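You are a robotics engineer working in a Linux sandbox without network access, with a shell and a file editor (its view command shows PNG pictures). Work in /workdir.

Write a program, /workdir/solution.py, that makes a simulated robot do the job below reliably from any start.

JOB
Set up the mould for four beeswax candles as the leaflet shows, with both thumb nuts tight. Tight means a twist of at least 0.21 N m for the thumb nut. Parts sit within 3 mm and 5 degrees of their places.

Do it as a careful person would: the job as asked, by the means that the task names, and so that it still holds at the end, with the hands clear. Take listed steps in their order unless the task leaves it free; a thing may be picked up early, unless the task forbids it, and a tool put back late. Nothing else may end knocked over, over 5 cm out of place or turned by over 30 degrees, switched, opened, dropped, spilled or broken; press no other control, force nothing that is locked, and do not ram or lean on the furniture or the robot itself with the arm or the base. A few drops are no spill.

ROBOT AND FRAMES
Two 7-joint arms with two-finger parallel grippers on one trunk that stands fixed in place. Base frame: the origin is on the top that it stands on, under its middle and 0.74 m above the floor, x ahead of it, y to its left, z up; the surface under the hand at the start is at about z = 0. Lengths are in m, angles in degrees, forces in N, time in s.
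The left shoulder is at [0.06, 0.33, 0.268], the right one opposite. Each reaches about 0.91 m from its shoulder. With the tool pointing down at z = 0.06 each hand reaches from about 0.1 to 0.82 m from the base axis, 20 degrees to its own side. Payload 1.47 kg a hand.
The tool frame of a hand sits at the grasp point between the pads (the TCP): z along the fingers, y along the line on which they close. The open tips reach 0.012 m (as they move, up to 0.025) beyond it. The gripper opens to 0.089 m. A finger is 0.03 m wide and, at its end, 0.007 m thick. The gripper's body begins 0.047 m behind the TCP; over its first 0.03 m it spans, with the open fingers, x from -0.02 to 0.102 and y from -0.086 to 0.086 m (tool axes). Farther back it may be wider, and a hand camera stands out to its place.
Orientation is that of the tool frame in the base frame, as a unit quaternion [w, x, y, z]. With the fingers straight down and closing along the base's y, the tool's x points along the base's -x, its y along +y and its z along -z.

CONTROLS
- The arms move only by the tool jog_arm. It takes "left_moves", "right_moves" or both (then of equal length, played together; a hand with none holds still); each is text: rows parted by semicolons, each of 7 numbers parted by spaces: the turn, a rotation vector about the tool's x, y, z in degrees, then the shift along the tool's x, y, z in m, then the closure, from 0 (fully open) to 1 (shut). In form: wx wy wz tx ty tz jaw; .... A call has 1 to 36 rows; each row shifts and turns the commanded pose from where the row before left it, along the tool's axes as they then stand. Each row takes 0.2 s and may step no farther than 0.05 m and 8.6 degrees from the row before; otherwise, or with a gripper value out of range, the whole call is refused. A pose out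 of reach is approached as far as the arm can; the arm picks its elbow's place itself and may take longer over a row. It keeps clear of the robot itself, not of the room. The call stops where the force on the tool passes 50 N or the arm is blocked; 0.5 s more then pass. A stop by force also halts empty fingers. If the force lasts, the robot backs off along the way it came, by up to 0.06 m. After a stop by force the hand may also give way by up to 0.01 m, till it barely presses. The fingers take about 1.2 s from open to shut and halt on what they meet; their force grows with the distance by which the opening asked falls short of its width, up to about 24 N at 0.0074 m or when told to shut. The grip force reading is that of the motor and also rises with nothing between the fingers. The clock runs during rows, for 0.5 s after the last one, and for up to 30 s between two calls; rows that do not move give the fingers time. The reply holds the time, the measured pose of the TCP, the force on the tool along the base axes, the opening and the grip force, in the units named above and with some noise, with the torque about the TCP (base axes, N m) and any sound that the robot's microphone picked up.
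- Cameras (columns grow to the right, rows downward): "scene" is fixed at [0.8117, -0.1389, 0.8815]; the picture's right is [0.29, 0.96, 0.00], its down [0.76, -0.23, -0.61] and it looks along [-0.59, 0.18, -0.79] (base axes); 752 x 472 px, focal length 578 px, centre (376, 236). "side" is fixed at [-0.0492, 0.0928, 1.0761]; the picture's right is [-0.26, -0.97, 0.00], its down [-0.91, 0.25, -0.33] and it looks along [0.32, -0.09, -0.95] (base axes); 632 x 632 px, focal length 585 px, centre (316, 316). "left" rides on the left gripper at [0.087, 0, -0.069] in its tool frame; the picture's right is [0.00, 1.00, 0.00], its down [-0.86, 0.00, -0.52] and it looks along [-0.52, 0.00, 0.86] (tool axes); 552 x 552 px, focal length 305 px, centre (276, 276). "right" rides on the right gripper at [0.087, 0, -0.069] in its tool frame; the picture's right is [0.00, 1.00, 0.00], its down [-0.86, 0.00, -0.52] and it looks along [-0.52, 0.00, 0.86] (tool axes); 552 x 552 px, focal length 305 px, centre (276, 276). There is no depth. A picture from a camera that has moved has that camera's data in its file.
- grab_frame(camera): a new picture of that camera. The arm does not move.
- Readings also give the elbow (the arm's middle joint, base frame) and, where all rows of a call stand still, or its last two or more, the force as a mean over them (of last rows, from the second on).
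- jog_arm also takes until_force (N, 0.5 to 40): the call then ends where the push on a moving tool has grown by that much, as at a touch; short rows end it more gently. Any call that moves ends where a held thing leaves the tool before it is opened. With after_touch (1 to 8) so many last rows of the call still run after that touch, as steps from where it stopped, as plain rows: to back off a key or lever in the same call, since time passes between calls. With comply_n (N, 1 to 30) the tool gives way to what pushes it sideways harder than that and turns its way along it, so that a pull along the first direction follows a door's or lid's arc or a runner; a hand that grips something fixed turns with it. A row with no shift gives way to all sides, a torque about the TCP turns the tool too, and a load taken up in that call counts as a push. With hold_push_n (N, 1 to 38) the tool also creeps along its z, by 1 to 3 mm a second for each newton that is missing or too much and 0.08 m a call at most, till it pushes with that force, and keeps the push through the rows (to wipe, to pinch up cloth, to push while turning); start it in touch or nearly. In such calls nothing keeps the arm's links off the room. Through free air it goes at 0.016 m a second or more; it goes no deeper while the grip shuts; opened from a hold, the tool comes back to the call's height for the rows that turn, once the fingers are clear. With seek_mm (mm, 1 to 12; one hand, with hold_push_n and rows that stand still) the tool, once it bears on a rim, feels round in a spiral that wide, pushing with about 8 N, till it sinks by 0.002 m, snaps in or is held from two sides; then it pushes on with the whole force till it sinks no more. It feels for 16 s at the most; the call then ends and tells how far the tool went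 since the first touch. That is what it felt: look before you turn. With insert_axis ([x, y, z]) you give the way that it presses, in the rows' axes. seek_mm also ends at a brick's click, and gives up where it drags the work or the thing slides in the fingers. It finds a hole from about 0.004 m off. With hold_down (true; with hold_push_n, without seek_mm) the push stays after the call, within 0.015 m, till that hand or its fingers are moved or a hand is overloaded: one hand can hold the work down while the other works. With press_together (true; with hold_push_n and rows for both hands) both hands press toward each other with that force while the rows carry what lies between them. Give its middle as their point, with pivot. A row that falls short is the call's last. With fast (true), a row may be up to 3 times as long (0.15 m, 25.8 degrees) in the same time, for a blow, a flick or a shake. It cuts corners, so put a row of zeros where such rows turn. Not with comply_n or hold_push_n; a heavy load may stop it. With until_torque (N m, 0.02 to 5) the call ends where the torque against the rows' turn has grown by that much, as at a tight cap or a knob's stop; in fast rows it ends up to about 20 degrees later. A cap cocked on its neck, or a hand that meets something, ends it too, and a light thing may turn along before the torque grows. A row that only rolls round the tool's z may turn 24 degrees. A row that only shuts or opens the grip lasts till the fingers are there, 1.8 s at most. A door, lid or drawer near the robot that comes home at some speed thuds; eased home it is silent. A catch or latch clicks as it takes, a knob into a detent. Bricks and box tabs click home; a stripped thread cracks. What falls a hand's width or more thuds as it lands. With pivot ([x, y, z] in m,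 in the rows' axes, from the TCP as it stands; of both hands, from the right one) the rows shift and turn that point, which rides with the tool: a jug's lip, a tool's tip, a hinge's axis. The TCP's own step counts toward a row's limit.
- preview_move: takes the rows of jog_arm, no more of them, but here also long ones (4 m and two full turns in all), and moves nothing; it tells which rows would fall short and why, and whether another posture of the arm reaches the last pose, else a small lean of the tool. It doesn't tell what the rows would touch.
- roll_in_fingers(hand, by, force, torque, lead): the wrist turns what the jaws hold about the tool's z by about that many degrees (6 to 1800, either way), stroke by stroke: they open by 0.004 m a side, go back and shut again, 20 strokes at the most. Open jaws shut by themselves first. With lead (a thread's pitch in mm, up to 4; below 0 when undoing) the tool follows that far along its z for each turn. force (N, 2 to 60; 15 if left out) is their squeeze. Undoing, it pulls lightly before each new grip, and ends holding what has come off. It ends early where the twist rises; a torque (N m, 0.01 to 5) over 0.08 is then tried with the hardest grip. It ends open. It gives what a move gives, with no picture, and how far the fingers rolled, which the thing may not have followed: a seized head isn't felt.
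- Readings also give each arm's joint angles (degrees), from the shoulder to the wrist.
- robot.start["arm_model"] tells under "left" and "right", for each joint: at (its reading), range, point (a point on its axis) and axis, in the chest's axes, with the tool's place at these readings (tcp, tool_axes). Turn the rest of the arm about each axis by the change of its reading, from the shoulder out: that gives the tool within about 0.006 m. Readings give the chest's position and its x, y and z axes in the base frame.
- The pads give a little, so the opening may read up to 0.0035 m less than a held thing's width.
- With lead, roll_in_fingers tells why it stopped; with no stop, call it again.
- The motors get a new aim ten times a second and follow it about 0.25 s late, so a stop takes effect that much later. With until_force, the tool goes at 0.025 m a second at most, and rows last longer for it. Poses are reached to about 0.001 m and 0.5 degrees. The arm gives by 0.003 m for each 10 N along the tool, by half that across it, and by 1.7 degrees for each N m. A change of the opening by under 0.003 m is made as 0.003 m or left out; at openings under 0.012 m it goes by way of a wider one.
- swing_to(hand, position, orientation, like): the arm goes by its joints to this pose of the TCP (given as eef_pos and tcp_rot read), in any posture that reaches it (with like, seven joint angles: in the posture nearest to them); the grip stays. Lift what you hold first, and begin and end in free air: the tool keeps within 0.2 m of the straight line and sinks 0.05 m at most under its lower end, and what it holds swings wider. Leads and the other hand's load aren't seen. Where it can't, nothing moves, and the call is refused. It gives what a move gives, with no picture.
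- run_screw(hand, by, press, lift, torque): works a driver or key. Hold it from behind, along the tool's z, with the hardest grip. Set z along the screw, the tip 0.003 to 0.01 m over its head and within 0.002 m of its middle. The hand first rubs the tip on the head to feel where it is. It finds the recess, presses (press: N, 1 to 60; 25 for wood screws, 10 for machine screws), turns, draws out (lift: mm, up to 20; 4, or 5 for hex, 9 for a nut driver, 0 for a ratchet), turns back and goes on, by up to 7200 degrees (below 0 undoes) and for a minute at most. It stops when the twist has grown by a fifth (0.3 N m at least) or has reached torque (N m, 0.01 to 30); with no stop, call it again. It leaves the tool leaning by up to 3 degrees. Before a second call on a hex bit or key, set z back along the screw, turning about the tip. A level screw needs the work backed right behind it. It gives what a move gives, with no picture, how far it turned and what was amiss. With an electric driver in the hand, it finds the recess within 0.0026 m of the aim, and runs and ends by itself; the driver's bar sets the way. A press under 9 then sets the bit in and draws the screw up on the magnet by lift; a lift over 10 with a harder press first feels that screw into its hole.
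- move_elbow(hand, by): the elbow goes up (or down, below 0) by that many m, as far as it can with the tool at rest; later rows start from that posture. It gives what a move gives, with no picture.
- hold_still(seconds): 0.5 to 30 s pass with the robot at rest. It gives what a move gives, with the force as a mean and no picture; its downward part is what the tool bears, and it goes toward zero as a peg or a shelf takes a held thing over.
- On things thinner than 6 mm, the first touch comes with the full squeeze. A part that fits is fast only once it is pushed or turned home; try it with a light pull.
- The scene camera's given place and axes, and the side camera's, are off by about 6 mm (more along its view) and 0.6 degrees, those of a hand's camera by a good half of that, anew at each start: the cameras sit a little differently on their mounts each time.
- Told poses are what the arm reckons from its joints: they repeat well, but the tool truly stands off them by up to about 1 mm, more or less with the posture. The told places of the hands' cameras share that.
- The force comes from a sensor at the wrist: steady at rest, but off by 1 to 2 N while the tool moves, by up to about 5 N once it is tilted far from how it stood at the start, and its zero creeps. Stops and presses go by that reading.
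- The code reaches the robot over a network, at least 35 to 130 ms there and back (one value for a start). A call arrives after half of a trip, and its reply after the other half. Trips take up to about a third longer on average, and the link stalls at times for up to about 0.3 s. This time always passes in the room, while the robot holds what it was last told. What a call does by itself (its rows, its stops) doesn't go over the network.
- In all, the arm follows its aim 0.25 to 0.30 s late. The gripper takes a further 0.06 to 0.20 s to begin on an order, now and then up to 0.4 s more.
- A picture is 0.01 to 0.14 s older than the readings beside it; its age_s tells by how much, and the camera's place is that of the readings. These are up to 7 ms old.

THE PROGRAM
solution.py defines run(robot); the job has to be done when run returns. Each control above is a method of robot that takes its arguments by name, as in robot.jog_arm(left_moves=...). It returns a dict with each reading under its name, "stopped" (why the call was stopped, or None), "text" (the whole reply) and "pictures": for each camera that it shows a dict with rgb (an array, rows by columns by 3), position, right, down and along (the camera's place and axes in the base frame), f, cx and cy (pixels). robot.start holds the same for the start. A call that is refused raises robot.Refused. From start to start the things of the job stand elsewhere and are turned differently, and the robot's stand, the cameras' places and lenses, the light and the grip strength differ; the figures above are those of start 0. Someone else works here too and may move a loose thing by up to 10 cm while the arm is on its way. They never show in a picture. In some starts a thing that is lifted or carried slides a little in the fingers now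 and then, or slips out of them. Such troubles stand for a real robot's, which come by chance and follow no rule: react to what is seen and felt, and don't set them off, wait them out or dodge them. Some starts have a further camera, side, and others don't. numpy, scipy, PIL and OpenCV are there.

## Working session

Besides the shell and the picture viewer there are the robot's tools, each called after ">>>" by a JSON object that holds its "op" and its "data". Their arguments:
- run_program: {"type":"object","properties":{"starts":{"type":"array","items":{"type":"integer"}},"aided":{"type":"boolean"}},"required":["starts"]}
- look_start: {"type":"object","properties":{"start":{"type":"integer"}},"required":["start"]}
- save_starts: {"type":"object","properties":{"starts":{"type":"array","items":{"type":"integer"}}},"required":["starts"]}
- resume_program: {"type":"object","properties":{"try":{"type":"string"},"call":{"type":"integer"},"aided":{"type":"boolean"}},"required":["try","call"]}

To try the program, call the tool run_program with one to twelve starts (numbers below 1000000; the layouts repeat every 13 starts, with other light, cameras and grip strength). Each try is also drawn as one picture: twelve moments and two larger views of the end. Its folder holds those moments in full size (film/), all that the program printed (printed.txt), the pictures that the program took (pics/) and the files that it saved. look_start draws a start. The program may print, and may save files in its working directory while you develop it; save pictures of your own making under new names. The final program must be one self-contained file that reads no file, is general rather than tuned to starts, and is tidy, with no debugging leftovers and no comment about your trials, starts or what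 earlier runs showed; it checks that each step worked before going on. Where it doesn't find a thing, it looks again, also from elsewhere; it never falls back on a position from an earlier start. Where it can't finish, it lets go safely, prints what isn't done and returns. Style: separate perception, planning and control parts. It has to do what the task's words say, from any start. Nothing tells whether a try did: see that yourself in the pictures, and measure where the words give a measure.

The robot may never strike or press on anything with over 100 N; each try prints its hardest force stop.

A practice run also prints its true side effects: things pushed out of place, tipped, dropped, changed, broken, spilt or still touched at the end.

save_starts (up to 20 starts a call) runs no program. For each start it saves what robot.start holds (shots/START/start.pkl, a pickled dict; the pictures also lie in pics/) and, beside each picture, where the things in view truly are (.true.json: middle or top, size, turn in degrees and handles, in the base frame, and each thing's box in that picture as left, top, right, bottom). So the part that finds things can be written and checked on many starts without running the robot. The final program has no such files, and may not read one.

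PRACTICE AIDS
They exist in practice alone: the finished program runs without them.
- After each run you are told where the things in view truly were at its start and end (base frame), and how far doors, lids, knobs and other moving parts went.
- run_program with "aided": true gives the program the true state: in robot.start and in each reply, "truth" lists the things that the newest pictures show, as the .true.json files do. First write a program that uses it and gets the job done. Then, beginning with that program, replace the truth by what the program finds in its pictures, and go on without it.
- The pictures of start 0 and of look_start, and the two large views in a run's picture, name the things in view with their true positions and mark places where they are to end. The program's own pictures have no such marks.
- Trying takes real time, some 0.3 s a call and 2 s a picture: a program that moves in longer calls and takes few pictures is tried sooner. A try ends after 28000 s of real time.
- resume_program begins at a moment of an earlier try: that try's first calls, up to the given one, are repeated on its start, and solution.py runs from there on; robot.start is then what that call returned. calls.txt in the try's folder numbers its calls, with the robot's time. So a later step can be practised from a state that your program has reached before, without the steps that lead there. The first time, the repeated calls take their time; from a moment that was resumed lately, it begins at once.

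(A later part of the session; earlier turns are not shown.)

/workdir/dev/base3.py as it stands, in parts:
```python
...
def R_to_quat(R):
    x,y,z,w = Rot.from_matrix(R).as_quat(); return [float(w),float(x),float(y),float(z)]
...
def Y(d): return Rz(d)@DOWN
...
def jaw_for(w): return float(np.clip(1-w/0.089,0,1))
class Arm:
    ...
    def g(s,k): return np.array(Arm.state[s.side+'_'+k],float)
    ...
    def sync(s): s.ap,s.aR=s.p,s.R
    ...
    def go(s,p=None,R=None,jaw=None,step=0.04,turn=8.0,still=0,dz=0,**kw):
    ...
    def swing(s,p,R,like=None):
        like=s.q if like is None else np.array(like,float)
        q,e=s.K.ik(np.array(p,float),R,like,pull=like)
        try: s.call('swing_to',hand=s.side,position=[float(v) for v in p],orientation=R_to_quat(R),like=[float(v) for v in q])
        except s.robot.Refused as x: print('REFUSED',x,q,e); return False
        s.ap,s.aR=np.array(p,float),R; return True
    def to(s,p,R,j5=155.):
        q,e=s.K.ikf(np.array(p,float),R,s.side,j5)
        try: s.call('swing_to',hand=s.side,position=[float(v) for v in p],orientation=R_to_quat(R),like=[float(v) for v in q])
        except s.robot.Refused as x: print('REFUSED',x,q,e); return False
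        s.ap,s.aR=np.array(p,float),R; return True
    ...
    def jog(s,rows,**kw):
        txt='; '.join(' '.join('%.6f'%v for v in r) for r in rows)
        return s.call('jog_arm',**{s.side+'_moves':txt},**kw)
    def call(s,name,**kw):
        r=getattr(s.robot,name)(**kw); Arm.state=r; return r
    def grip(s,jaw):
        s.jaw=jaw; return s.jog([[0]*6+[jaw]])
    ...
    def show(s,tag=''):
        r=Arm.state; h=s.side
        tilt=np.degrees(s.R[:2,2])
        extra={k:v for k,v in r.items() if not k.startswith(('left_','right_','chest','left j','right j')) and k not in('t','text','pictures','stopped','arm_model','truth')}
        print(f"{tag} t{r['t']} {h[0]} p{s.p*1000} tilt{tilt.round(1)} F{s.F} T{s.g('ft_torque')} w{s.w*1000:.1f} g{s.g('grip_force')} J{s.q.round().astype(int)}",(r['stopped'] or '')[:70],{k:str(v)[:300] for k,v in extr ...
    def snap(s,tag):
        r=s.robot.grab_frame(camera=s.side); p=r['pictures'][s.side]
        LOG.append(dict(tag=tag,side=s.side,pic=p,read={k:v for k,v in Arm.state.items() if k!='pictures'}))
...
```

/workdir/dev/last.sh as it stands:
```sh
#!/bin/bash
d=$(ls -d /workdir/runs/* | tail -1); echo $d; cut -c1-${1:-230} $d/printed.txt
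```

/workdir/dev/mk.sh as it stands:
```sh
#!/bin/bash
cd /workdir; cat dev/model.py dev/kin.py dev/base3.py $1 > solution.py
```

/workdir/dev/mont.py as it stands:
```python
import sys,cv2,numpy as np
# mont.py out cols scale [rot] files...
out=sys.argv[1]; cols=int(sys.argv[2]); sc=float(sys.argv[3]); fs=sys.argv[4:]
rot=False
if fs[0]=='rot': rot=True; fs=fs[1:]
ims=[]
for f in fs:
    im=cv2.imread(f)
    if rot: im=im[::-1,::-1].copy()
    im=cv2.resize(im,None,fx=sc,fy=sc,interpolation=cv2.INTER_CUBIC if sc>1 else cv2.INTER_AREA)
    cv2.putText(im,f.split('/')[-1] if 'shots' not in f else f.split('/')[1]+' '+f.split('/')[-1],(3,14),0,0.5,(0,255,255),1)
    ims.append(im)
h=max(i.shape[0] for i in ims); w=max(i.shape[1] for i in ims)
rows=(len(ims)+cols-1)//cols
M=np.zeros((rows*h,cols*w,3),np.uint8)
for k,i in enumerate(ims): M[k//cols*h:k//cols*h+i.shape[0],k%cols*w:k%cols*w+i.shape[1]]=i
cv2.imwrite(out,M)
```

View /workdir/v/a.png

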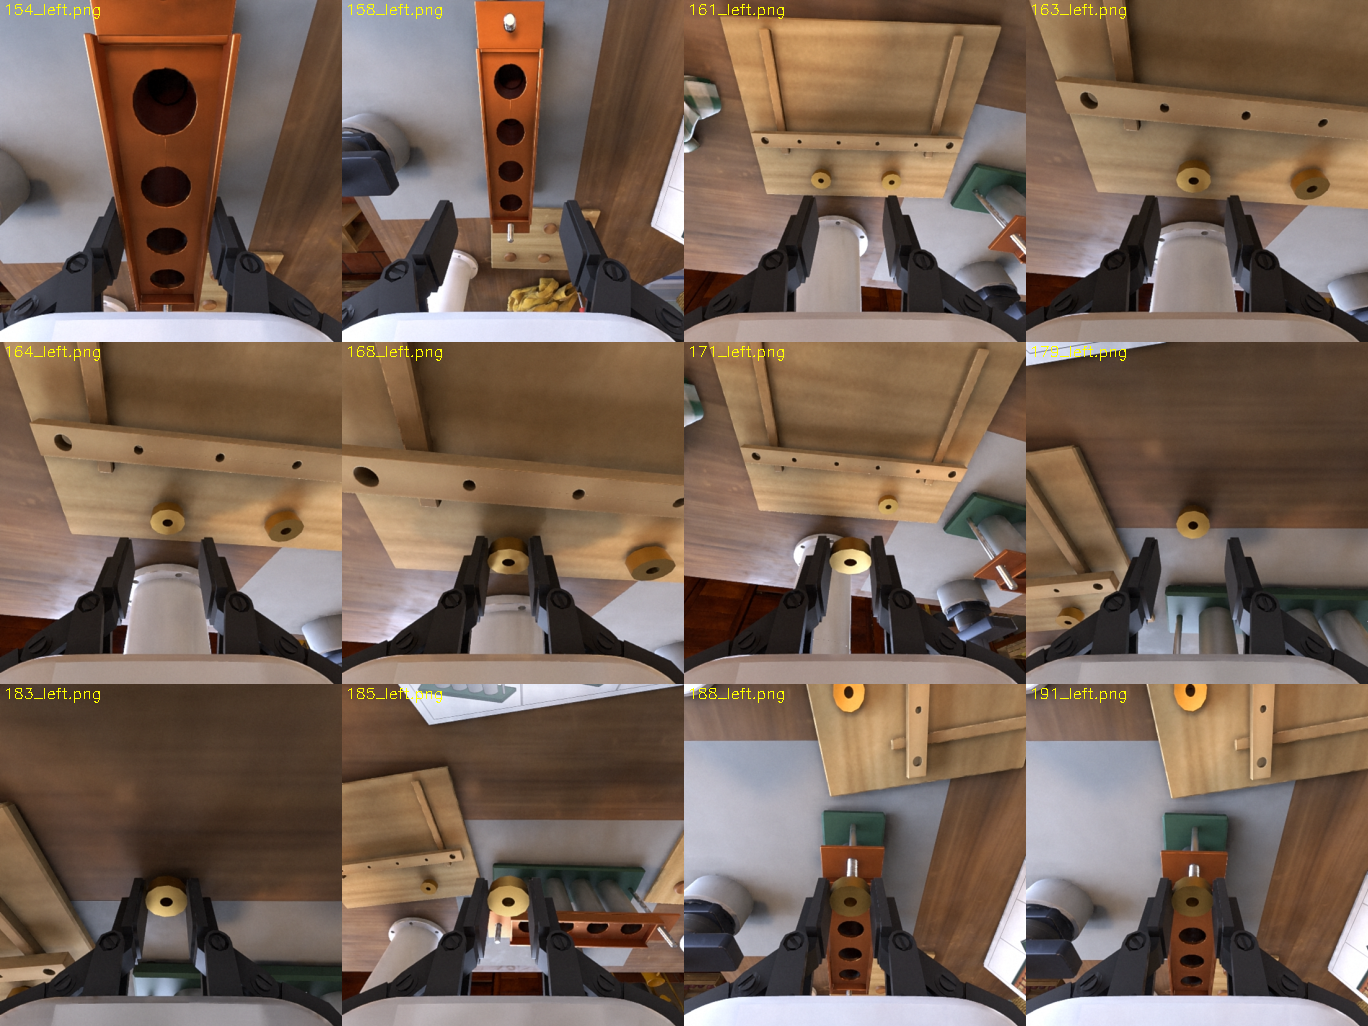

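```bash
cd /workdir; cat > dev/t12.py <<'E'
def main(robot):
    L=Arm(robot,'left'); R=Arm(robot,'right')
    L.show('start')
    L.jog([[0]*6+[1]]*5,hold_push_n=4); L.show('push')
    for i in range(3):
        r=L.jog([[0,0,15,0,0,0,1]]*3+[[0]*6+[1]]*2,hold_push_n=4); L.show('turn')
    L.snap('turned')
    r=L.jog([[0,0,-15,0,0,0,1]]*0+[[0,0,0,0,0,-0.003,1]]+[[0]*6+[1]]*2); L.show('pull')
    r=L.jog([[0,0,0,0,0,0.003,1]]+[[0]*6+[1]]*2); L.show('back')
    for i in range(2):
        r=L.call('roll_in_fingers',hand='left',by=720,lead=1.25,force=15,torque=0.25); L.show('roll'); print(r['text'][-500:]); L.snap('rolled')
E
dev/mk.sh dev/t12.py
```

```text
(no output)
```

>>> {"op": "resume_program", "data": {"try": "013_start0", "call": 162}}

```text
start 0: the program ran to its end; ended at 285 s after 11 calls; force stops 0; side effects: none; picture: runs/014_start0/film.png
truly, at the start (base frame, m): mould foot middle [0.219, 0.024, 0.063], turned -92.0 degrees; mould tube middle [0.214, -0.189, 0.048], turned -94.0 degrees; wick pin middle [0.365, -0.177, 0.065], turned -94.0 degrees; mould tube middle [0.207, -0.289, 0.048], turned -94.0 degrees; wick pin middle [0.362, -0.226, 0.065], turned -94.0 degrees; mould tube middle [0.294, -0.195, 0.048], turned -94.0 degrees; wick pin middle [0.357, -0.276, 0.065], turned -94.0 degrees; mould tube middle [0.287, -0.295, 0.048], turned -94.0 degrees; wick pin middle [0.354, -0.326, 0.065], turned -94.0 degrees; pouring pan middle [0.343, 0.335, 0.025], turned -82.0 degrees; wick bar middle [0.272, 0.324, 0.021], turned -82.0 degrees; thumb nut middle [0.205, 0.365, 0.015], turned -82.0 degrees; thumb nut middle [0.22, 0.266, 0.015], turned -82.0 degrees; mould pan board middle [0.284, 0.326, 0.008], turned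 -82.0 degrees; mould leaflet middle [0.579, 0.02, 0.133], turned -83.0 degrees; mould tube board middle [0.275, -0.244, 0.027], turned -94.0 degrees
truly, at the end (base frame, m): mould foot middle [0.219, 0.024, 0.063], turned -92.0 degrees; mould tube middle [0.221, 0.096, 0.056], turned -97.0 degrees; wick pin middle [0.365, -0.177, 0.065], turned -94.0 degrees; mould tube middle [0.216, -0.048, 0.056], turned 164.0 degrees; wick pin middle [0.362, -0.226, 0.065], turned -94.0 degrees; mould tube middle [0.22, 0.047, 0.056], turned -96.0 degrees; wick pin middle [0.357, -0.276, 0.065], turned -94.0 degrees; mould tube middle [0.218, -0.001, 0.056], turned -96.0 degrees; wick pin middle [0.354, -0.326, 0.065], turned -94.0 degrees; pouring pan middle [0.219, 0.023, 0.105], turned -92.0 degrees; wick bar middle [0.272, 0.324, 0.021], turned -82.0 degrees; thumb nut middle [0.223, 0.138, 0.11], turned -147.0 degrees; thumb nut middle [0.22, 0.266, 0.015], turned -82.0 degrees; mould pan board middle [0.284, 0.326, 0.008], turned -82.0 degrees; yellow t-shirt middle [0.287, -0.485, 0.033], its own corners (two of the hem, then the upper outer ends) [[0.29, -0.551, 0.002], [0.292, -0.495, 0.001], [0.385, -0.457, 0.001], [0.209, -0.543, 0.006]], the middle of its top edge [0.293, -0.403, 0.002], 20% lying open; mould tube board middle [0.275, -0.244, 0.027], turned -94.0 degrees
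start t162.7 l p[221.9 138.3 156.4] tilt[-0.1 -0.1] F[-0.2  0.2  0.6] T[-0.02 -0.01  0.  ] w27.6 g23.8 J[-49  26 115 140 151 -56  -4]  {'taken': ''}
push t164.3 l p[221.9 138.2 156.4] tilt[-0.1 -0.1] F[-0.5  1.2  3.5] T[-0.06 -0.03  0.  ] w27.6 g23.5 J[-49  26 115 140 151 -56  -4]  
turn t165.9 l p[222.2 137.8 151.7] tilt[ 0.1 -0.2] F[-0.1 -0.5 -0.9] T[ 0.   -0.01  0.  ] w27.6 g24.2 J[-38  40 112 142 138 -62 -33]  
turn t167.6 l p[222.6 137.7 144.2] tilt[-0.1  0.3] F[-0.1  0.3 -0.6] T[-0.05 -0.02  0.  ] w27.6 g23.7 J[-31  53 111 145 128 -71 -66]  
turn t169.2 l p[222.4 138.  137.9] tilt[-0.1 -0.2] F[-0.8  0.8  0.7] T[-0.07  0.03 -0.04] w27.6 g24.0 J[ -26   65  111  147  121  -79 -102]  
pull t170.5 l p[222.3 138.1 140.6] tilt[-0.1 -0.2] F[ 0.3  0.5 -0.3] T[-0.07  0.03  0.  ] w27.6 g23.3 J[ -27   63  111  147  122  -78 -103]  
back t171.7 l p[222.3 138.3 137.9] tilt[-0.1 -0.2] F[ 0.4 -0.4  0.7] T[ 0.01  0.05 -0.01] w27.6 g23.7 J[ -27   63  111  147  122  -78 -103]  
roll t226.8 l p[222.9 137.3 135.3] tilt[ 0.  -0.3] F[0.  0.4 0.2] T[-0.06  0.    0.  ] w62.8 g0.0 J[ -27   62  110  147  121  -77 -104]  {'fingers rolled': '720.0', 'strokes': '5'}
4, 0.4209]
right_eef_pos: [0.2999, -0.3599, 0.3]
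right_tcp_rot: [0.001, 0.708, -0.706, -0.001]
right_contact_force: [0.1, 0.2, -0.1]
right_mean force: [0.08, 0.16, -0.12]
right_ft_torque: [-0.03, 0.02, -0.01]
right_grip_width: 0.0601
right_grip_force: 0.0
right_joint angles: [-105.9, 37.6, 130.6, 124.6, 152.2, -83.0, -55.1]
right_elbow: [0.0571, -0.4871, 0.5209]
chest position: [-0.0, 0.0001, 0.2679]
chest axes: [[1.0, 0.0, 0.0], [0.0, 1.0, 0.0], [0.0, 0.0, 1.0]]
fingers rolled: 720.0
strokes: 5
roll t284.8 l p[223.1 137.4 135.2] tilt[-0.4  0.3] F[0.  0.  0.4] T[0.01 0.   0.  ] w62.4 g0.0 J[ -26   63  110  147  121  -78 -104]  {'fingers rolled': '720.0', 'strokes': '5'}
9, 0.4159]
right_eef_pos: [0.2999, -0.3599, 0.3]
right_tcp_rot: [0.001, 0.708, -0.706, -0.001]
right_contact_force: [0.1, 0.2, -0.2]
right_mean force: [0.14, 0.09, -0.11]
right_ft_torque: [-0.03, 0.02, -0.01]
right_grip_width: 0.0601
right_grip_force: 0.0
right_joint angles: [-105.8, 37.6, 130.6, 124.6, 152.2, -83.0, -55.0]
right_elbow: [0.0571, -0.4871, 0.5209]
chest position: [-0.0, 0.0001, 0.2679]
chest axes: [[1.0, 0.0, 0.0], [0.0, 1.0, 0.0], [0.0, 0.0, 1.0]]
fingers rolled: 720.0
strokes: 5
```

```bash
cd /workdir; cat runs/014_start0/calls.txt | tail -12; python3 dev/mont.py v/a.png 3 0.8 $(ls runs/014_start0/pics/*left.png | tail -3)
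```

```text
162 162.7 s grab_frame
163 164.3 s jog_arm
164 165.9 s jog_arm
165 167.6 s jog_arm
166 169.2 s jog_arm
167 169.3 s grab_frame
168 170.5 s jog_arm
169 171.7 s jog_arm
170 226.8 s roll_in_fingers
171 226.8 s grab_frame
172 284.8 s roll_in_fingers
173 284.9 s grab_frame
```

View /workdir/v/a.png

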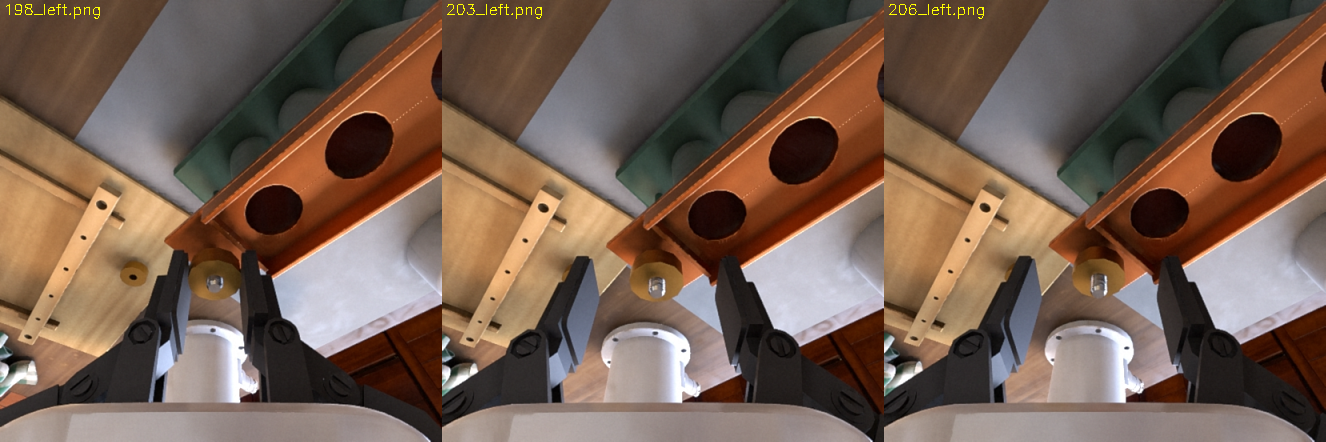

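```bash
cd /workdir; cat > dev/t12.py <<'E'
def tr(robot):
    r=robot.grab_frame(camera='left'); print('   ',[(t['name'][-4:],t['centre'],t['yaw']) for t in r.get('truth',[]) if t['name'][-3:] in('nut','pan','oot')])
def main(robot):
    L=Arm(robot,'left'); R=Arm(robot,'right')
    L.show('start'); tr(robot)
    r=L.jog([[0]*6+[1]]*3,hold_push_n=6,seek_mm=3); L.show('seek'); tr(robot)
    L.sync(); L.go(dz=-0.02,step=0.002,until_force=4); L.show('down'); tr(robot)
    for i in range(3):
        r=L.jog([[0,0,20,0,0,0,1]]*2+[[0]*6+[1]]*2,hold_push_n=3); L.show('turn'); tr(robot)
    r=L.jog([[0,0,0,0,0,-0.002,1]]+[[0]*6+[1]]*2); L.show('pull'); tr(robot)
    r=L.jog([[0,0,0,0,0,0.002,1]]+[[0]*6+[1]]*2); L.show('back')
    L.grip(jaw_for(0.036)); tr(robot)
    L.swing(L.p,Y(-90),[-49,26,115,140,151,-56,-4]); L.show()
    for i in range(5):
        r=L.call('roll_in_fingers',hand='left',by=720,lead=1.25,force=15,torque=0.26); L.show('roll'); tr(robot)
        if r['fingers rolled']<700: break
    print(r['text'][-600:])
E
dev/mk.sh dev/t12.py
```

```text
(no output)
```

>>> {"op": "resume_program", "data": {"try": "013_start0", "call": 162, "aided": true}}

```text
start 0: the program ran to its end; ended at 239 s after 21 calls; force stops 1, the hardest at 50 N; side effects: none; picture: runs/015_start0/film.png
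truly, at the start (base frame, m): mould foot middle [0.219, 0.024, 0.063], turned -92.0 degrees; mould tube middle [0.214, -0.189, 0.048], turned -94.0 degrees; wick pin middle [0.365, -0.177, 0.065], turned -94.0 degrees; mould tube middle [0.207, -0.289, 0.048], turned -94.0 degrees; wick pin middle [0.362, -0.226, 0.065], turned -94.0 degrees; mould tube middle [0.294, -0.195, 0.048], turned -94.0 degrees; wick pin middle [0.357, -0.276, 0.065], turned -94.0 degrees; mould tube middle [0.287, -0.295, 0.048], turned -94.0 degrees; wick pin middle [0.354, -0.326, 0.065], turned -94.0 degrees; pouring pan middle [0.343, 0.335, 0.025], turned -82.0 degrees; wick bar middle [0.272, 0.324, 0.021], turned -82.0 degrees; thumb nut middle [0.205, 0.365, 0.015], turned -82.0 degrees; thumb nut middle [0.22, 0.266, 0.015], turned -82.0 degrees; mould pan board middle [0.284, 0.326, 0.008], turned -82.0 degrees; mould leaflet middle [0.579, 0.02, 0.133], turned -83.0 degrees; mould tube board middle [0.275, -0.244, 0.027], turned -94.0 degrees
truly, at the end (base frame, m): mould foot middle [0.219, 0.024, 0.063], turned -92.0 degrees; mould tube middle [0.221, 0.096, 0.056], turned -95.0 degrees; wick pin middle [0.365, -0.177, 0.065], turned -94.0 degrees; mould tube middle [0.216, -0.048, 0.056], turned 164.0 degrees; wick pin middle [0.362, -0.226, 0.065], turned -94.0 degrees; mould tube middle [0.22, 0.047, 0.056], turned -95.0 degrees; wick pin middle [0.357, -0.276, 0.065], turned -94.0 degrees; mould tube middle [0.218, -0.001, 0.056], turned -96.0 degrees; wick pin middle [0.354, -0.326, 0.065], turned -94.0 degrees; pouring pan middle [0.219, 0.024, 0.105], turned -92.0 degrees; wick bar middle [0.272, 0.324, 0.021], turned -82.0 degrees; thumb nut middle [0.223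, 0.138, 0.111], turned 128.0 degrees; thumb nut middle [0.22, 0.266, 0.015], turned -82.0 degrees; mould pan board middle [0.284, 0.326, 0.008], turned -82.0 degrees; yellow t-shirt middle [0.287, -0.485, 0.033], its own corners (two of the hem, then the upper outer ends) [[0.29, -0.551, 0.002], [0.292, -0.495, 0.001], [0.385, -0.457, 0.001], [0.209, -0.543, 0.006]], the middle of its top edge [0.293, -0.403, 0.002], 20% lying open; mould tube board middle [0.275, -0.244, 0.027], turned -94.0 degrees
, [0.223, 0.138, 0.114], -88.0), (' nut', [0.22, 0.266, 0.015], -82.0)]
turn t173.1 l p[222.  137.9 137.4] tilt[ 0.2 -0.4] F[-2.8  3.7  1.9] T[0.   0.08 0.02] w27.6 g24.1 J[-28  61 111 147 122 -76 -90]  
    [('foot', [0.219, 0.024, 0.063], -92.0), (' pan', [0.219, 0.024, 0.105], -92.0), (' nut', [0.223, 0.138, 0.114], -129.0), (' nut', [0.22, 0.266, 0.015], -82.0)]
pull t174.4 l p[222.  137.8 137.4] tilt[ 0.3 -0.3] F[-2.2  2.5 -3.8] T[-0.01  0.14  0.  ] w27.6 g23.4 J[-28  60 111 147 122 -76 -90]  
    [('foot', [0.219, 0.024, 0.063], -92.0), (' pan', [0.219, 0.024, 0.105], -92.0), (' nut', [0.223, 0.138, 0.114], -129.0), (' nut', [0.22, 0.266, 0.015], -82.0)]
back t175.8 l p[222.  137.8 137.3] tilt[ 0.3 -0.3] F[-2.7  3.6  1.4] T[0.01 0.13 0.03] w27.6 g23.4 J[-28  60 111 147 122 -76 -90]  
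    [('foot', [0.219, 0.024, 0.063], -92.0), (' pan', [0.219, 0.024, 0.105], -92.0), (' nut', [0.223, 0.138, 0.114], -129.0), (' nut', [0.22, 0.266, 0.015], -82.0)]
 t180.1 l p[222.8 138.1 137. ] tilt[0.1 0.2] F[0.  0.2 0.3] T[-0.04 -0.02 -0.01] w35.6 g0.1 J[-44  25 110 141 149 -52  -2]  
roll t221.6 l p[222.4 137.8 136.5] tilt[ 0.4 -0.6] F[ 0.3  0.1 -0.2] T[-0.02  0.05  0.  ] w42.0 g0.0 J[ -23   73  112  149  116  -86 -142]  {'fingers rolled': '720.0', 'strokes': '5'}
    [('foot', [0.219, 0.024, 0.063], -92.0), (' pan', [0.219, 0.023, 0.105], -92.0), (' nut', [0.223, 0.138, 0.112], -42.0), (' nut', [0.22, 0.266, 0.015], -82.0)]
roll t238.9 l p[222.9 137.7 136.7] tilt[ 0.3 -0.7] F[ 0.1 -0.3  0.2] T[ 0.02  0.   -0.01] w42.0 g0.3 J[ -22   76  112  149  115  -88 -151] the force on the tool passed its limit at 50 N (the readings are from  {'stops so far': '1, the hardest at 50 N', 'fingers rolled': '190.0', 'strokes': '2'}
    [('foot', [0.219, 0.024, 0.063], -92.0), (' pan', [0.219, 0.024, 0.105], -92.0), (' nut', [0.223, 0.138, 0.111], 128.0), (' nut', [0.22, 0.266, 0.015], -82.0)]
.708, -0.706, 0.0]
right_contact_force: [-0.1, -0.1, -0.2]
right_mean force: [0.13, 0.15, -0.08]
right_ft_torque: [0.01, -0.01, -0.01]
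right_grip_width: 0.0601
right_grip_force: 0.0
right_joint angles: [-105.8, 37.6, 130.6, 124.6, 152.2, -83.0, -55.1]
right_elbow: [0.057, -0.4872, 0.521]
chest position: [-0.0, 0.0001, 0.2679]
chest axes: [[1.0, 0.0, 0.0], [0.0, 1.0, 0.0], [0.0, 0.0, 1.0]]
stops so far: 1, the hardest at 50 N
stopped: the force on the tool passed its limit at 50 N (the readings are from after the stop); the commanded pose is now the measured one
fingers rolled: 190.0
strokes: 2
```

```bash
cd /workdir; dev/last.sh 200 | head -14
```

```text
/workdir/runs/015_start0
start t162.7 l p[222.1 138.5 156.4] tilt[-0.1 -0.1] F[-0.2  0.2  0.6] T[-0.02 -0.01  0.  ] w27.6 g23.7 J[-49  26 115 140 151 -56  -4]  {'taken': ''}
    [('foot', [0.219, 0.024, 0.063], -92.0), (' pan', [0.219, 0.024, 0.105], -92.0), (' nut', [0.222, 0.139, 0.133], -7.0), (' nut', [0.22, 0.266, 0.015], -82.0)]
seek t167.5 l p[222.2 137.  137.9] tilt[ 0.6 -0.4] F[0.3 0.  0.5] T[-0.05  0.    0.01] w27.6 g23.5 J[-46  24 112 141 150 -52  -4] stopped in row 3 (left hand): it sank and bears again, or is held from
    [('foot', [0.219, 0.024, 0.063], -92.0), (' pan', [0.219, 0.024, 0.105], -92.0), (' nut', [0.223, 0.138, 0.115], -7.0), (' nut', [0.22, 0.266, 0.015], -82.0)]
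down t168.6 l p[222.2 137.  137.8] tilt[ 0.4 -0.4] F[-0.1  0.1  0.4] T[-0.02 -0.02  0.01] w27.6 g24.2 J[-46  24 112 141 150 -52  -4] stopped in row 2 (left hand): the force on the tool changed by as m
    [('foot', [0.219, 0.024, 0.063], -92.0), (' pan', [0.219, 0.024, 0.105], -92.0), (' nut', [0.223, 0.138, 0.115], -7.0), (' nut', [0.22, 0.266, 0.015], -82.0)]
turn t170.1 l p[221.9 137.2 137.7] tilt[ 0.2 -0.4] F[-1.3  0.5  3.4] T[ 0.01 -0.03  0.03] w27.6 g24.3 J[-38  37 110 144 138 -58 -29]  
    [('foot', [0.219, 0.024, 0.063], -92.0), (' pan', [0.219, 0.024, 0.105], -92.0), (' nut', [0.223, 0.138, 0.114], -48.0), (' nut', [0.22, 0.266, 0.015], -82.0)]
turn t171.6 l p[221.9 137.5 137.5] tilt[ 0.2 -0.2] F[-3.   1.2  3.4] T[0.03 0.1  0.02] w27.6 g24.0 J[-32  50 110 146 129 -67 -58]  
    [('foot', [0.219, 0.024, 0.063], -92.0), (' pan', [0.219, 0.024, 0.105], -92.0), (' nut', [0.223, 0.138, 0.114], -88.0), (' nut', [0.22, 0.266, 0.015], -82.0)]
turn t173.1 l p[222.  137.9 137.4] tilt[ 0.2 -0.4] F[-2.8  3.7  1.9] T[0.   0.08 0.02] w27.6 g24.1 J[-28  61 111 147 122 -76 -90]  
    [('foot', [0.219, 0.024, 0.063], -92.0), (' pan', [0.219, 0.024, 0.105], -92.0), (' nut', [0.223, 0.138, 0.114], -129.0), (' nut', [0.22, 0.266, 0.015], -82.0)]
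pull t174.4 l p[222.  137.8 137.4] tilt[ 0.3 -0.3] F[-2.2  2.5 -3.8] T[-0.01  0.14  0.  ] w27.6 g23.4 J[-28  60 111 147 122 -76 -90]  
```

View /workdir/runs/015_start0/film.png

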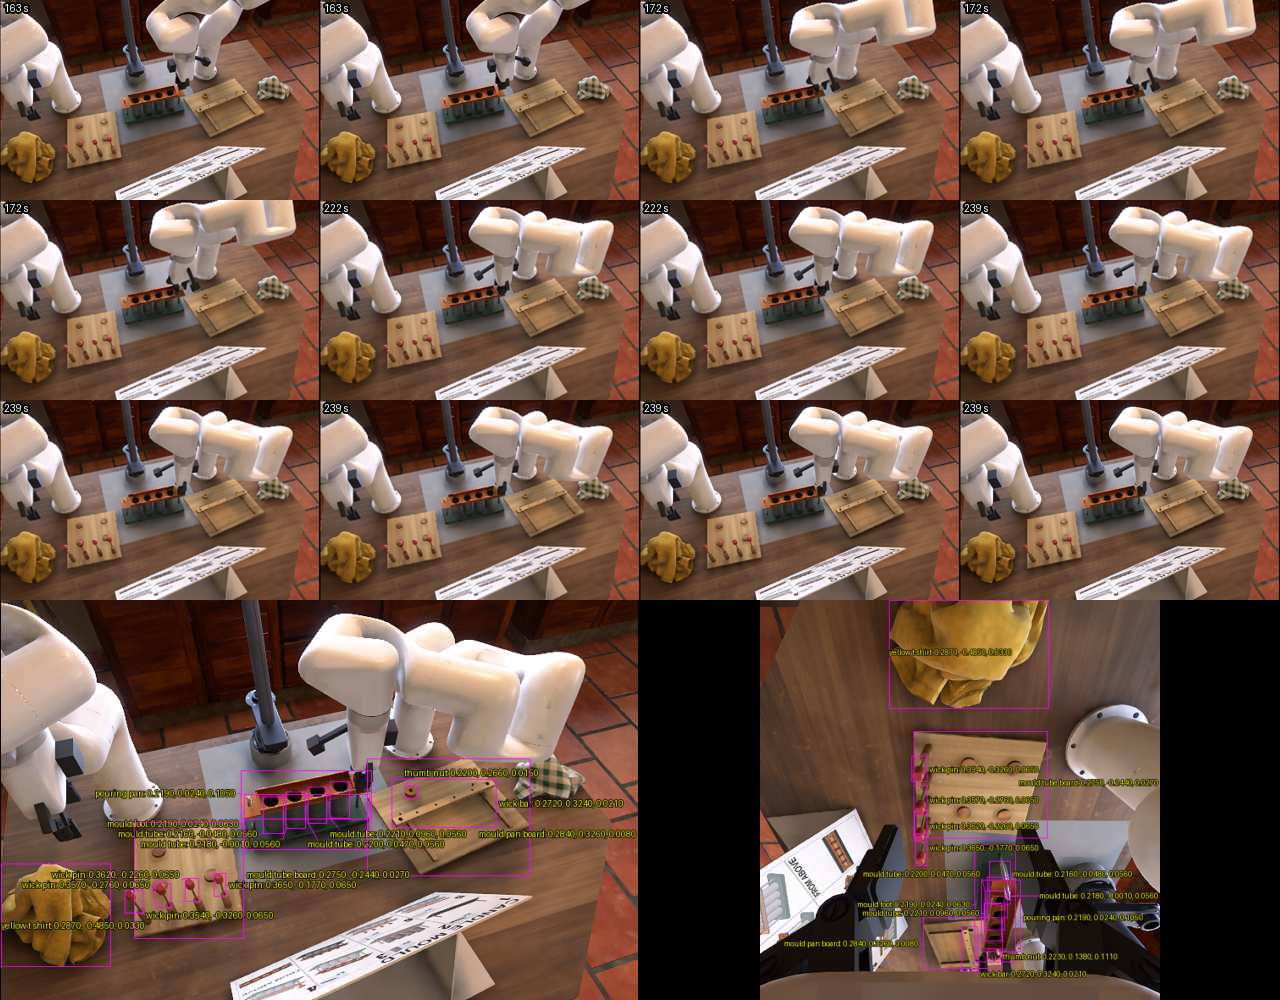

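```bash
cd /workdir; sed -n '162,180p' runs/015_start0/calls.txt | tr '\n' ';'; cat > dev/t13.py <<'E'
def tr(robot):
    r=robot.grab_frame(camera='left'); print('   ',[(t['name'][-4:],t['centre'],t['yaw']) for t in r.get('truth',[]) if t['name'][-3:] in('nut','pan','oot')][:3])
def main(robot):
    L=Arm(robot,'left'); R=Arm(robot,'right')
    S=np.array([0.2225,0.1377]); zg=0.109+0.0251; y0=-1.85
    L.grip(jaw_for(0.036)); L.go(dz=0.04)
    L.to([*S,zg+0.04],Y(y0)); L.show('ready')
    for k in range(18):
        L.go([*S,zg],Y(y0),step=0.01); L.grip(1); L.show('grip')
        if k in (1,2,3,4):
            q=L.q.copy(); q[6]-=180; 
            L.call('swing_to',hand='left',position=[*S,zg-0.0003],orientation=R_to_quat(Y(y0-179)),like=list(q)); L.ap=np.r_[S,zg-0.0003]; L.aR=Y(y0-179); r=Arm.state
            L.show('swung')
        else:
            r=L.jog([[0,0,179/9,0,0,0.00005,1]]*9,until_torque=0.1); L.show('turned'); L.ap=np.r_[S,zg-0.00045]; L.aR=Y(y0-179)
        if r['stopped']: break
        L.grip(jaw_for(0.036))
        if k%3==0: tr(robot)
        L.go([*S,zg+0.008]); L.to([*S,zg+0.008],Y(y0)) if k in(1,2,3,4) else L.jog([[0,0,-179/9,0,0,0,L.jaw]]*9); L.aR=Y(y0)
    tr(robot); L.snap('seated')
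E
dev/mk.sh dev/t13.py
```

```text
162 162.7 s grab_frame;163 162.8 s grab_frame;164 167.5 s jog_arm;165 167.6 s grab_frame;166 168.6 s jog_arm;167 168.7 s grab_frame;168 170.1 s jog_arm;169 170.2 s grab_frame;170 171.6 s jog_arm;171 171.7 s grab_frame;172 173.1 s jog_arm;173 173.2 s grab_frame;174 174.4 s jog_arm;175 174.5 s grab_frame;176 175.8 s jog_arm;177 177.4 s jog_arm;178 177.5 s grab_frame;179 180.1 s swing_to;180 221.6 s roll_in_fingers;
```

>>> {"op": "resume_program", "data": {"try": "015_start0", "call": 176, "aided": true}}

```text
start 0: the program ran to its end; ended at 270 s after 53 calls; force stops 0; side effects: cm pan is still touched; cm nut0 is still touched; picture: runs/016_start0/film.png
truly, at the start (base frame, m): mould foot middle [0.219, 0.024, 0.063], turned -92.0 degrees; mould tube middle [0.214, -0.189, 0.048], turned -94.0 degrees; wick pin middle [0.365, -0.177, 0.065], turned -94.0 degrees; mould tube middle [0.207, -0.289, 0.048], turned -94.0 degrees; wick pin middle [0.362, -0.226, 0.065], turned -94.0 degrees; mould tube middle [0.294, -0.195, 0.048], turned -94.0 degrees; wick pin middle [0.357, -0.276, 0.065], turned -94.0 degrees; mould tube middle [0.287, -0.295, 0.048], turned -94.0 degrees; wick pin middle [0.354, -0.326, 0.065], turned -94.0 degrees; pouring pan middle [0.343, 0.335, 0.025], turned -82.0 degrees; wick bar middle [0.272, 0.324, 0.021], turned -82.0 degrees; thumb nut middle [0.205, 0.365, 0.015], turned -82.0 degrees; thumb nut middle [0.22, 0.266, 0.015], turned -82.0 degrees; mould pan board middle [0.284, 0.326, 0.008], turned -82.0 degrees; mould leaflet middle [0.579, 0.02, 0.133], turned -83.0 degrees; mould tube board middle [0.275, -0.244, 0.027], turned -94.0 degrees
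truly, at the end (base frame, m): mould foot middle [0.219, 0.024, 0.063], turned -92.0 degrees; mould tube middle [0.221, 0.096, 0.056], turned -96.0 degrees; wick pin middle [0.365, -0.177, 0.065], turned -94.0 degrees; mould tube middle [0.216, -0.048, 0.056], turned 164.0 degrees; wick pin middle [0.362, -0.226, 0.065], turned -94.0 degrees; mould tube middle [0.22, 0.047, 0.056], turned -96.0 degrees; wick pin middle [0.357, -0.276, 0.065], turned -94.0 degrees; mould tube middle [0.218, -0.001, 0.056], turned -96.0 degrees; wick pin middle [0.354, -0.326, 0.065], turned -94.0 degrees; pouring pan middle [0.219, 0.023, 0.105], turned -92.0 degrees; wick bar middle [0.272, 0.324, 0.021], turned -82.0 degrees; thumb nut middle [0.223, 0.138, 0.109], turned -44.0 degrees; thumb nut middle [0.22, 0.266, 0.015], turned -82.0 degrees; mould pan board middle [0.284, 0.326, 0.008], turned -82.0 degrees; yellow t-shirt middle [0.287, -0.485, 0.033], its own corners (two of the hem, then the upper outer ends) [[0.29, -0.551, 0.002], [0.292, -0.495, 0.001], [0.385, -0.457, 0.001], [0.209, -0.543, 0.006]], the middle of its top edge [0.293, -0.403, 0.002], 20% lying open; mould tube board middle [0.275, -0.244, 0.027], turned -94.0 degrees
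 w26.0 g23.9 J[-26  64 110 148 120 -78 -58]  
    [('foot', [0.219, 0.024, 0.063], -92.0), (' pan', [0.219, 0.023, 0.105], -92.0), (' nut', [0.223, 0.138, 0.114], 68.0)]
grip t195.0 l p[222.1 137.7 133.5] tilt[-0.  -0.1] F[-0.7 -1.9 -0.2] T[-0.12 -0.03 -0.01] w26.0 g24.1 J[-53  16 113 140 160 -48  72]  
swung t200.0 l p[223.  137.6 133. ] tilt[ 0.1 -0.2] F[ 0.9 -0.8 -3.2] T[-0.1   0.    0.01] w26.0 g24.3 J[ -52   17  112  140  159  -48 -106]  
grip t209.5 l p[222.6 137.5 134.3] tilt[0. 0.] F[-0.4 -1.5  0. ] T[-0.05 -0.01  0.  ] w26.0 g23.7 J[-47  21 110 141 154 -50  80]  
swung t213.7 l p[222.6 137.5 133.8] tilt[ 0. -0.] F[0.2 0.3 0.4] T[-0.04  0.03  0.02] w26.0 g23.2 J[-44  25 110 141 150 -51 -94]  
grip t222.2 l p[222.5 137.4 134.2] tilt[-0.1  0. ] F[-0.2 -0.4  0. ] T[-0.04  0.01 -0.01] w26.0 g23.8 J[-47  21 110 141 154 -50  80]  
swung t226.4 l p[222.8 137.6 133.3] tilt[ 0.1 -0.1] F[ 0.1 -0.4  0. ] T[ 0.06  0.01 -0.01] w26.0 g23.5 J[-44  24 110 141 150 -51 -94]  
    [('foot', [0.219, 0.024, 0.063], -92.0), (' pan', [0.218, 0.023, 0.105], -92.0), (' nut', [0.223, 0.138, 0.112], -113.0)]
grip t234.7 l p[222.9 137.3 134.3] tilt[0. 0.] F[-0.4 -1.4  0.2] T[-0.04 -0.02 -0.01] w26.0 g23.5 J[-47  21 110 141 154 -50  80]  
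swung t238.9 l p[222.5 137.3 133.7] tilt[-0.  -0.1] F[0.  0.2 0. ] T[-0.01  0.01  0.01] w26.0 g23.4 J[-44  25 110 141 150 -52 -94]  
grip t247.4 l p[222.8 137.5 134.2] tilt[-0.1  0.1] F[0.1 0.9 0. ] T[-0.03  0.   -0.01] w26.0 g24.0 J[-47  21 110 141 154 -50  80]  
turned t250.2 l p[222.5 137.6 133.7] tilt[-0.  -0.1] F[-0.4  1.1  0.1] T[-0.05  0.01  0.02] w26.0 g24.2 J[-26  64 110 148 120 -78 -58]  
grip t257.0 l p[222.5 137.7 133.6] tilt[ 0.1 -0.1] F[-0.6 -0.9  0.2] T[-0.04 -0.04 -0.01] w26.0 g23.4 J[-53  16 113 140 160 -48  72]  
turned t260.2 l p[222.5 137.5 133.1] tilt[ 0. -0.] F[-0.3  0.3 -0.3] T[ 0.   -0.01  0.  ] w26.0 g23.9 J[-27  63 110 148 121 -77 -59]  
    [('foot', [0.219, 0.024, 0.063], -92.0), (' pan', [0.218, 0.023, 0.105], -92.0), (' nut', [0.223, 0.138, 0.11], 67.0)]
grip t267.0 l p[222.9 137.4 133.3] tilt[-0.1  0.2] F[ 0.7 -0.3  0.6] T[-0.04  0.05 -0.01] w26.0 g23.7 J[-52  15 112 140 161 -48  72]  
turned t270.0 l p[222.4 137.4 133.1] tilt[ 0.1 -0.2] F[-0.2  0.   0.2] T[ 0.    0.02 -0.06] w26.0 g23.9 J[-33  48 109 145 130 -65   0] stopped in row 7 (left hand): the torque grew by the amount asked; the 
    [('foot', [0.219, 0.024, 0.063], -92.0), (' pan', [0.219, 0.023, 0.105], -92.0), (' nut', [0.223, 0.138, 0.109], -44.0)]
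```

```bash
cd /workdir; dev/last.sh 170
```

```text
/workdir/runs/016_start0
ready t182.4 l p[222.8 137.9 174.2] tilt[0.2 0.1] F[-0.2  0.5  0.5] T[-0.09 -0.04  0.  ] w35.6 g0.0 J[-53  25 119 138 154 -58  81]  
grip t185.3 l p[222.4 137.5 134.4] tilt[ 0.2 -0. ] F[-0.4 -2.5  0.1] T[-0.05 -0.01 -0.01] w27.6 g23.8 J[-48  21 111 141 154 -50  80]  
turned t188.1 l p[223.7 137.6 133.8] tilt[ 0.2 -0.1] F[ 2.8 -0.7  2.1] T[-0.03  0.05  0.02] w26.0 g23.9 J[-26  64 110 148 120 -78 -58]  
    [('foot', [0.219, 0.024, 0.063], -92.0), (' pan', [0.219, 0.023, 0.105], -92.0), (' nut', [0.223, 0.138, 0.114], 68.0)]
grip t195.0 l p[222.1 137.7 133.5] tilt[-0.  -0.1] F[-0.7 -1.9 -0.2] T[-0.12 -0.03 -0.01] w26.0 g24.1 J[-53  16 113 140 160 -48  72]  
swung t200.0 l p[223.  137.6 133. ] tilt[ 0.1 -0.2] F[ 0.9 -0.8 -3.2] T[-0.1   0.    0.01] w26.0 g24.3 J[ -52   17  112  140  159  -48 -106]  
grip t209.5 l p[222.6 137.5 134.3] tilt[0. 0.] F[-0.4 -1.5  0. ] T[-0.05 -0.01  0.  ] w26.0 g23.7 J[-47  21 110 141 154 -50  80]  
swung t213.7 l p[222.6 137.5 133.8] tilt[ 0. -0.] F[0.2 0.3 0.4] T[-0.04  0.03  0.02] w26.0 g23.2 J[-44  25 110 141 150 -51 -94]  
grip t222.2 l p[222.5 137.4 134.2] tilt[-0.1  0. ] F[-0.2 -0.4  0. ] T[-0.04  0.01 -0.01] w26.0 g23.8 J[-47  21 110 141 154 -50  80]  
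swung t226.4 l p[222.8 137.6 133.3] tilt[ 0.1 -0.1] F[ 0.1 -0.4  0. ] T[ 0.06  0.01 -0.01] w26.0 g23.5 J[-44  24 110 141 150 -51 -94]  
    [('foot', [0.219, 0.024, 0.063], -92.0), (' pan', [0.218, 0.023, 0.105], -92.0), (' nut', [0.223, 0.138, 0.112], -113.0)]
grip t234.7 l p[222.9 137.3 134.3] tilt[0. 0.] F[-0.4 -1.4  0.2] T[-0.04 -0.02 -0.01] w26.0 g23.5 J[-47  21 110 141 154 -50  80]  
swung t238.9 l p[222.5 137.3 133.7] tilt[-0.  -0.1] F[0.  0.2 0. ] T[-0.01  0.01  0.01] w26.0 g23.4 J[-44  25 110 141 150 -52 -94]  
grip t247.4 l p[222.8 137.5 134.2] tilt[-0.1  0.1] F[0.1 0.9 0. ] T[-0.03  0.   -0.01] w26.0 g24.0 J[-47  21 110 141 154 -50  80]  
turned t250.2 l p[222.5 137.6 133.7] tilt[-0.  -0.1] F[-0.4  1.1  0.1] T[-0.05  0.01  0.02] w26.0 g24.2 J[-26  64 110 148 120 -78 -58]  
grip t257.0 l p[222.5 137.7 133.6] tilt[ 0.1 -0.1] F[-0.6 -0.9  0.2] T[-0.04 -0.04 -0.01] w26.0 g23.4 J[-53  16 113 140 160 -48  72]  
turned t260.2 l p[222.5 137.5 133.1] tilt[ 0. -0.] F[-0.3  0.3 -0.3] T[ 0.   -0.01  0.  ] w26.0 g23.9 J[-27  63 110 148 121 -77 -59]  
    [('foot', [0.219, 0.024, 0.063], -92.0), (' pan', [0.218, 0.023, 0.105], -92.0), (' nut', [0.223, 0.138, 0.11], 67.0)]
grip t267.0 l p[222.9 137.4 133.3] tilt[-0.1  0.2] F[ 0.7 -0.3  0.6] T[-0.04  0.05 -0.01] w26.0 g23.7 J[-52  15 112 140 161 -48  72]  
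turned t270.0 l p[222.4 137.4 133.1] tilt[ 0.1 -0.2] F[-0.2  0.   0.2] T[ 0.    0.02 -0.06] w26.0 g23.9 J[-33  48 109 145 130 -65   0] stopped in row 7 (left hand): the t
    [('foot', [0.219, 0.024, 0.063], -92.0), (' pan', [0.219, 0.023, 0.105], -92.0), (' nut', [0.223, 0.138, 0.109], -44.0)]
```

```bash
cd /workdir; tail -3 runs/016_start0/calls.txt; python3 - <<'E'
import cv2,glob
f=sorted(glob.glob('runs/016_start0/pics/*left.png'))[-1]
a=cv2.imread(f)[200:460,146:406]; a=cv2.resize(a,None,fx=2.5,fy=2.5,interpolation=cv2.INTER_CUBIC)
print(sorted(glob.glob('runs/016_start0/film/*')))
cv2.imwrite('v/a.png',a[::-1,::-1])
E
```

```text
227 270.0 s jog_arm
228 270.1 s grab_frame
229 270.2 s grab_frame
['runs/016_start0/film/00_163s.png', 'runs/016_start0/film/01_172s.png', 'runs/016_start0/film/02_182s.png', 'runs/016_start0/film/03_182s.png', 'runs/016_start0/film/04_193s.png', 'runs/016_start0/film/05_207s.png', 'runs/016_start0/film/06_220s.png', 'runs/016_start0/film/07_233s.png', 'runs/016_start0/film/08_245s.png', 'runs/016_start0/film/09_245s.png', 'runs/016_start0/film/10_260s.png', 'runs/016_start0/film/11_270s.png']
```

View /workdir/v/a.png

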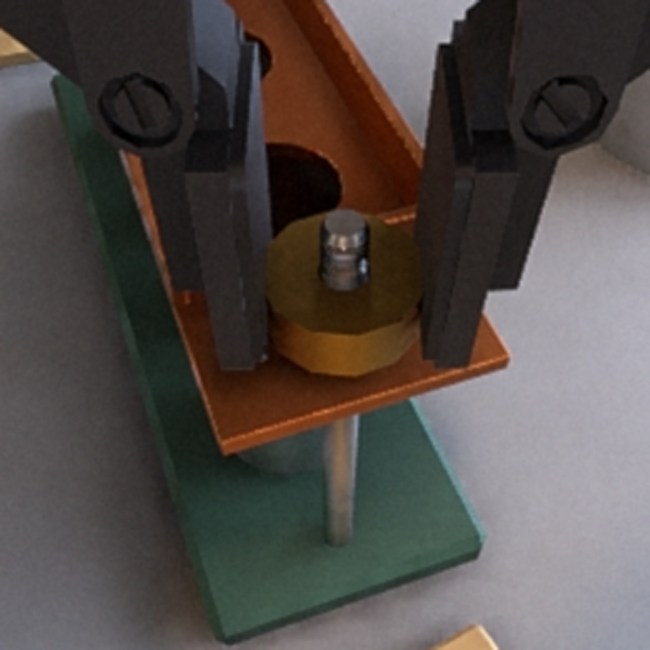

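```bash
cd /workdir; cat > dev/t14.py <<'E'
def tr(robot):
    r=robot.grab_frame(camera='left'); print('   ',[(t['name'][-4:],t['centre'],t['yaw']) for t in r.get('truth',[]) if t['name'][-3:] in('nut','pan','oot')][:3])
def main(robot):
    L=Arm(robot,'left'); R=Arm(robot,'right')
    S=np.array([0.2225,0.1377]); zg=0.111+0.0251; y0=-1.85
    L.grip(jaw_for(0.033)); L.go(dz=0.02)
    L.to([*S,zg+0.02],Y(y0)); L.show('ready')
    L.go([*S,zg],step=0.01); L.go(dz=-0.008,step=0.001,until_force=2); L.show('wall w33')
    L.go([*S,zg+0.02]); L.grip(1); L.go([S[0]+0.0255,S[1]-0.04,0.15],Y(y0-90));  L.go(dz=-0.025,step=0.001,until_force=2); L.show('side wall shut')
    L.go(dz=0.03); L.grip(jaw_for(0.036)); L.to([*S,zg+0.03],Y(y0))
    for k in range(8):
        L.go([*S,zg],Y(y0),step=0.01); L.grip(1); L.show('grip')
        r=L.jog([[0,0,179/9,0,0,0.0,1]]*9,until_torque=0.1); L.show('turned'); L.ap=np.r_[S,zg]; L.aR=Y(y0-179); tr(robot)
        if r['stopped']: break
        L.grip(jaw_for(0.036))
        L.go([*S,zg+0.008]); L.jog([[0,0,-179/9,0,0,0,L.jaw]]*9); L.aR=Y(y0)
    for i in range(8):
        L.jog([[0,0,3,0,0,0,1]]+[[0]*6+[1]]*2); L.show('more'); tr(robot)
        if abs(L.g('ft_torque')[2])>0.33: break
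E
dev/mk.sh dev/t14.py
```

```text
(no output)
```

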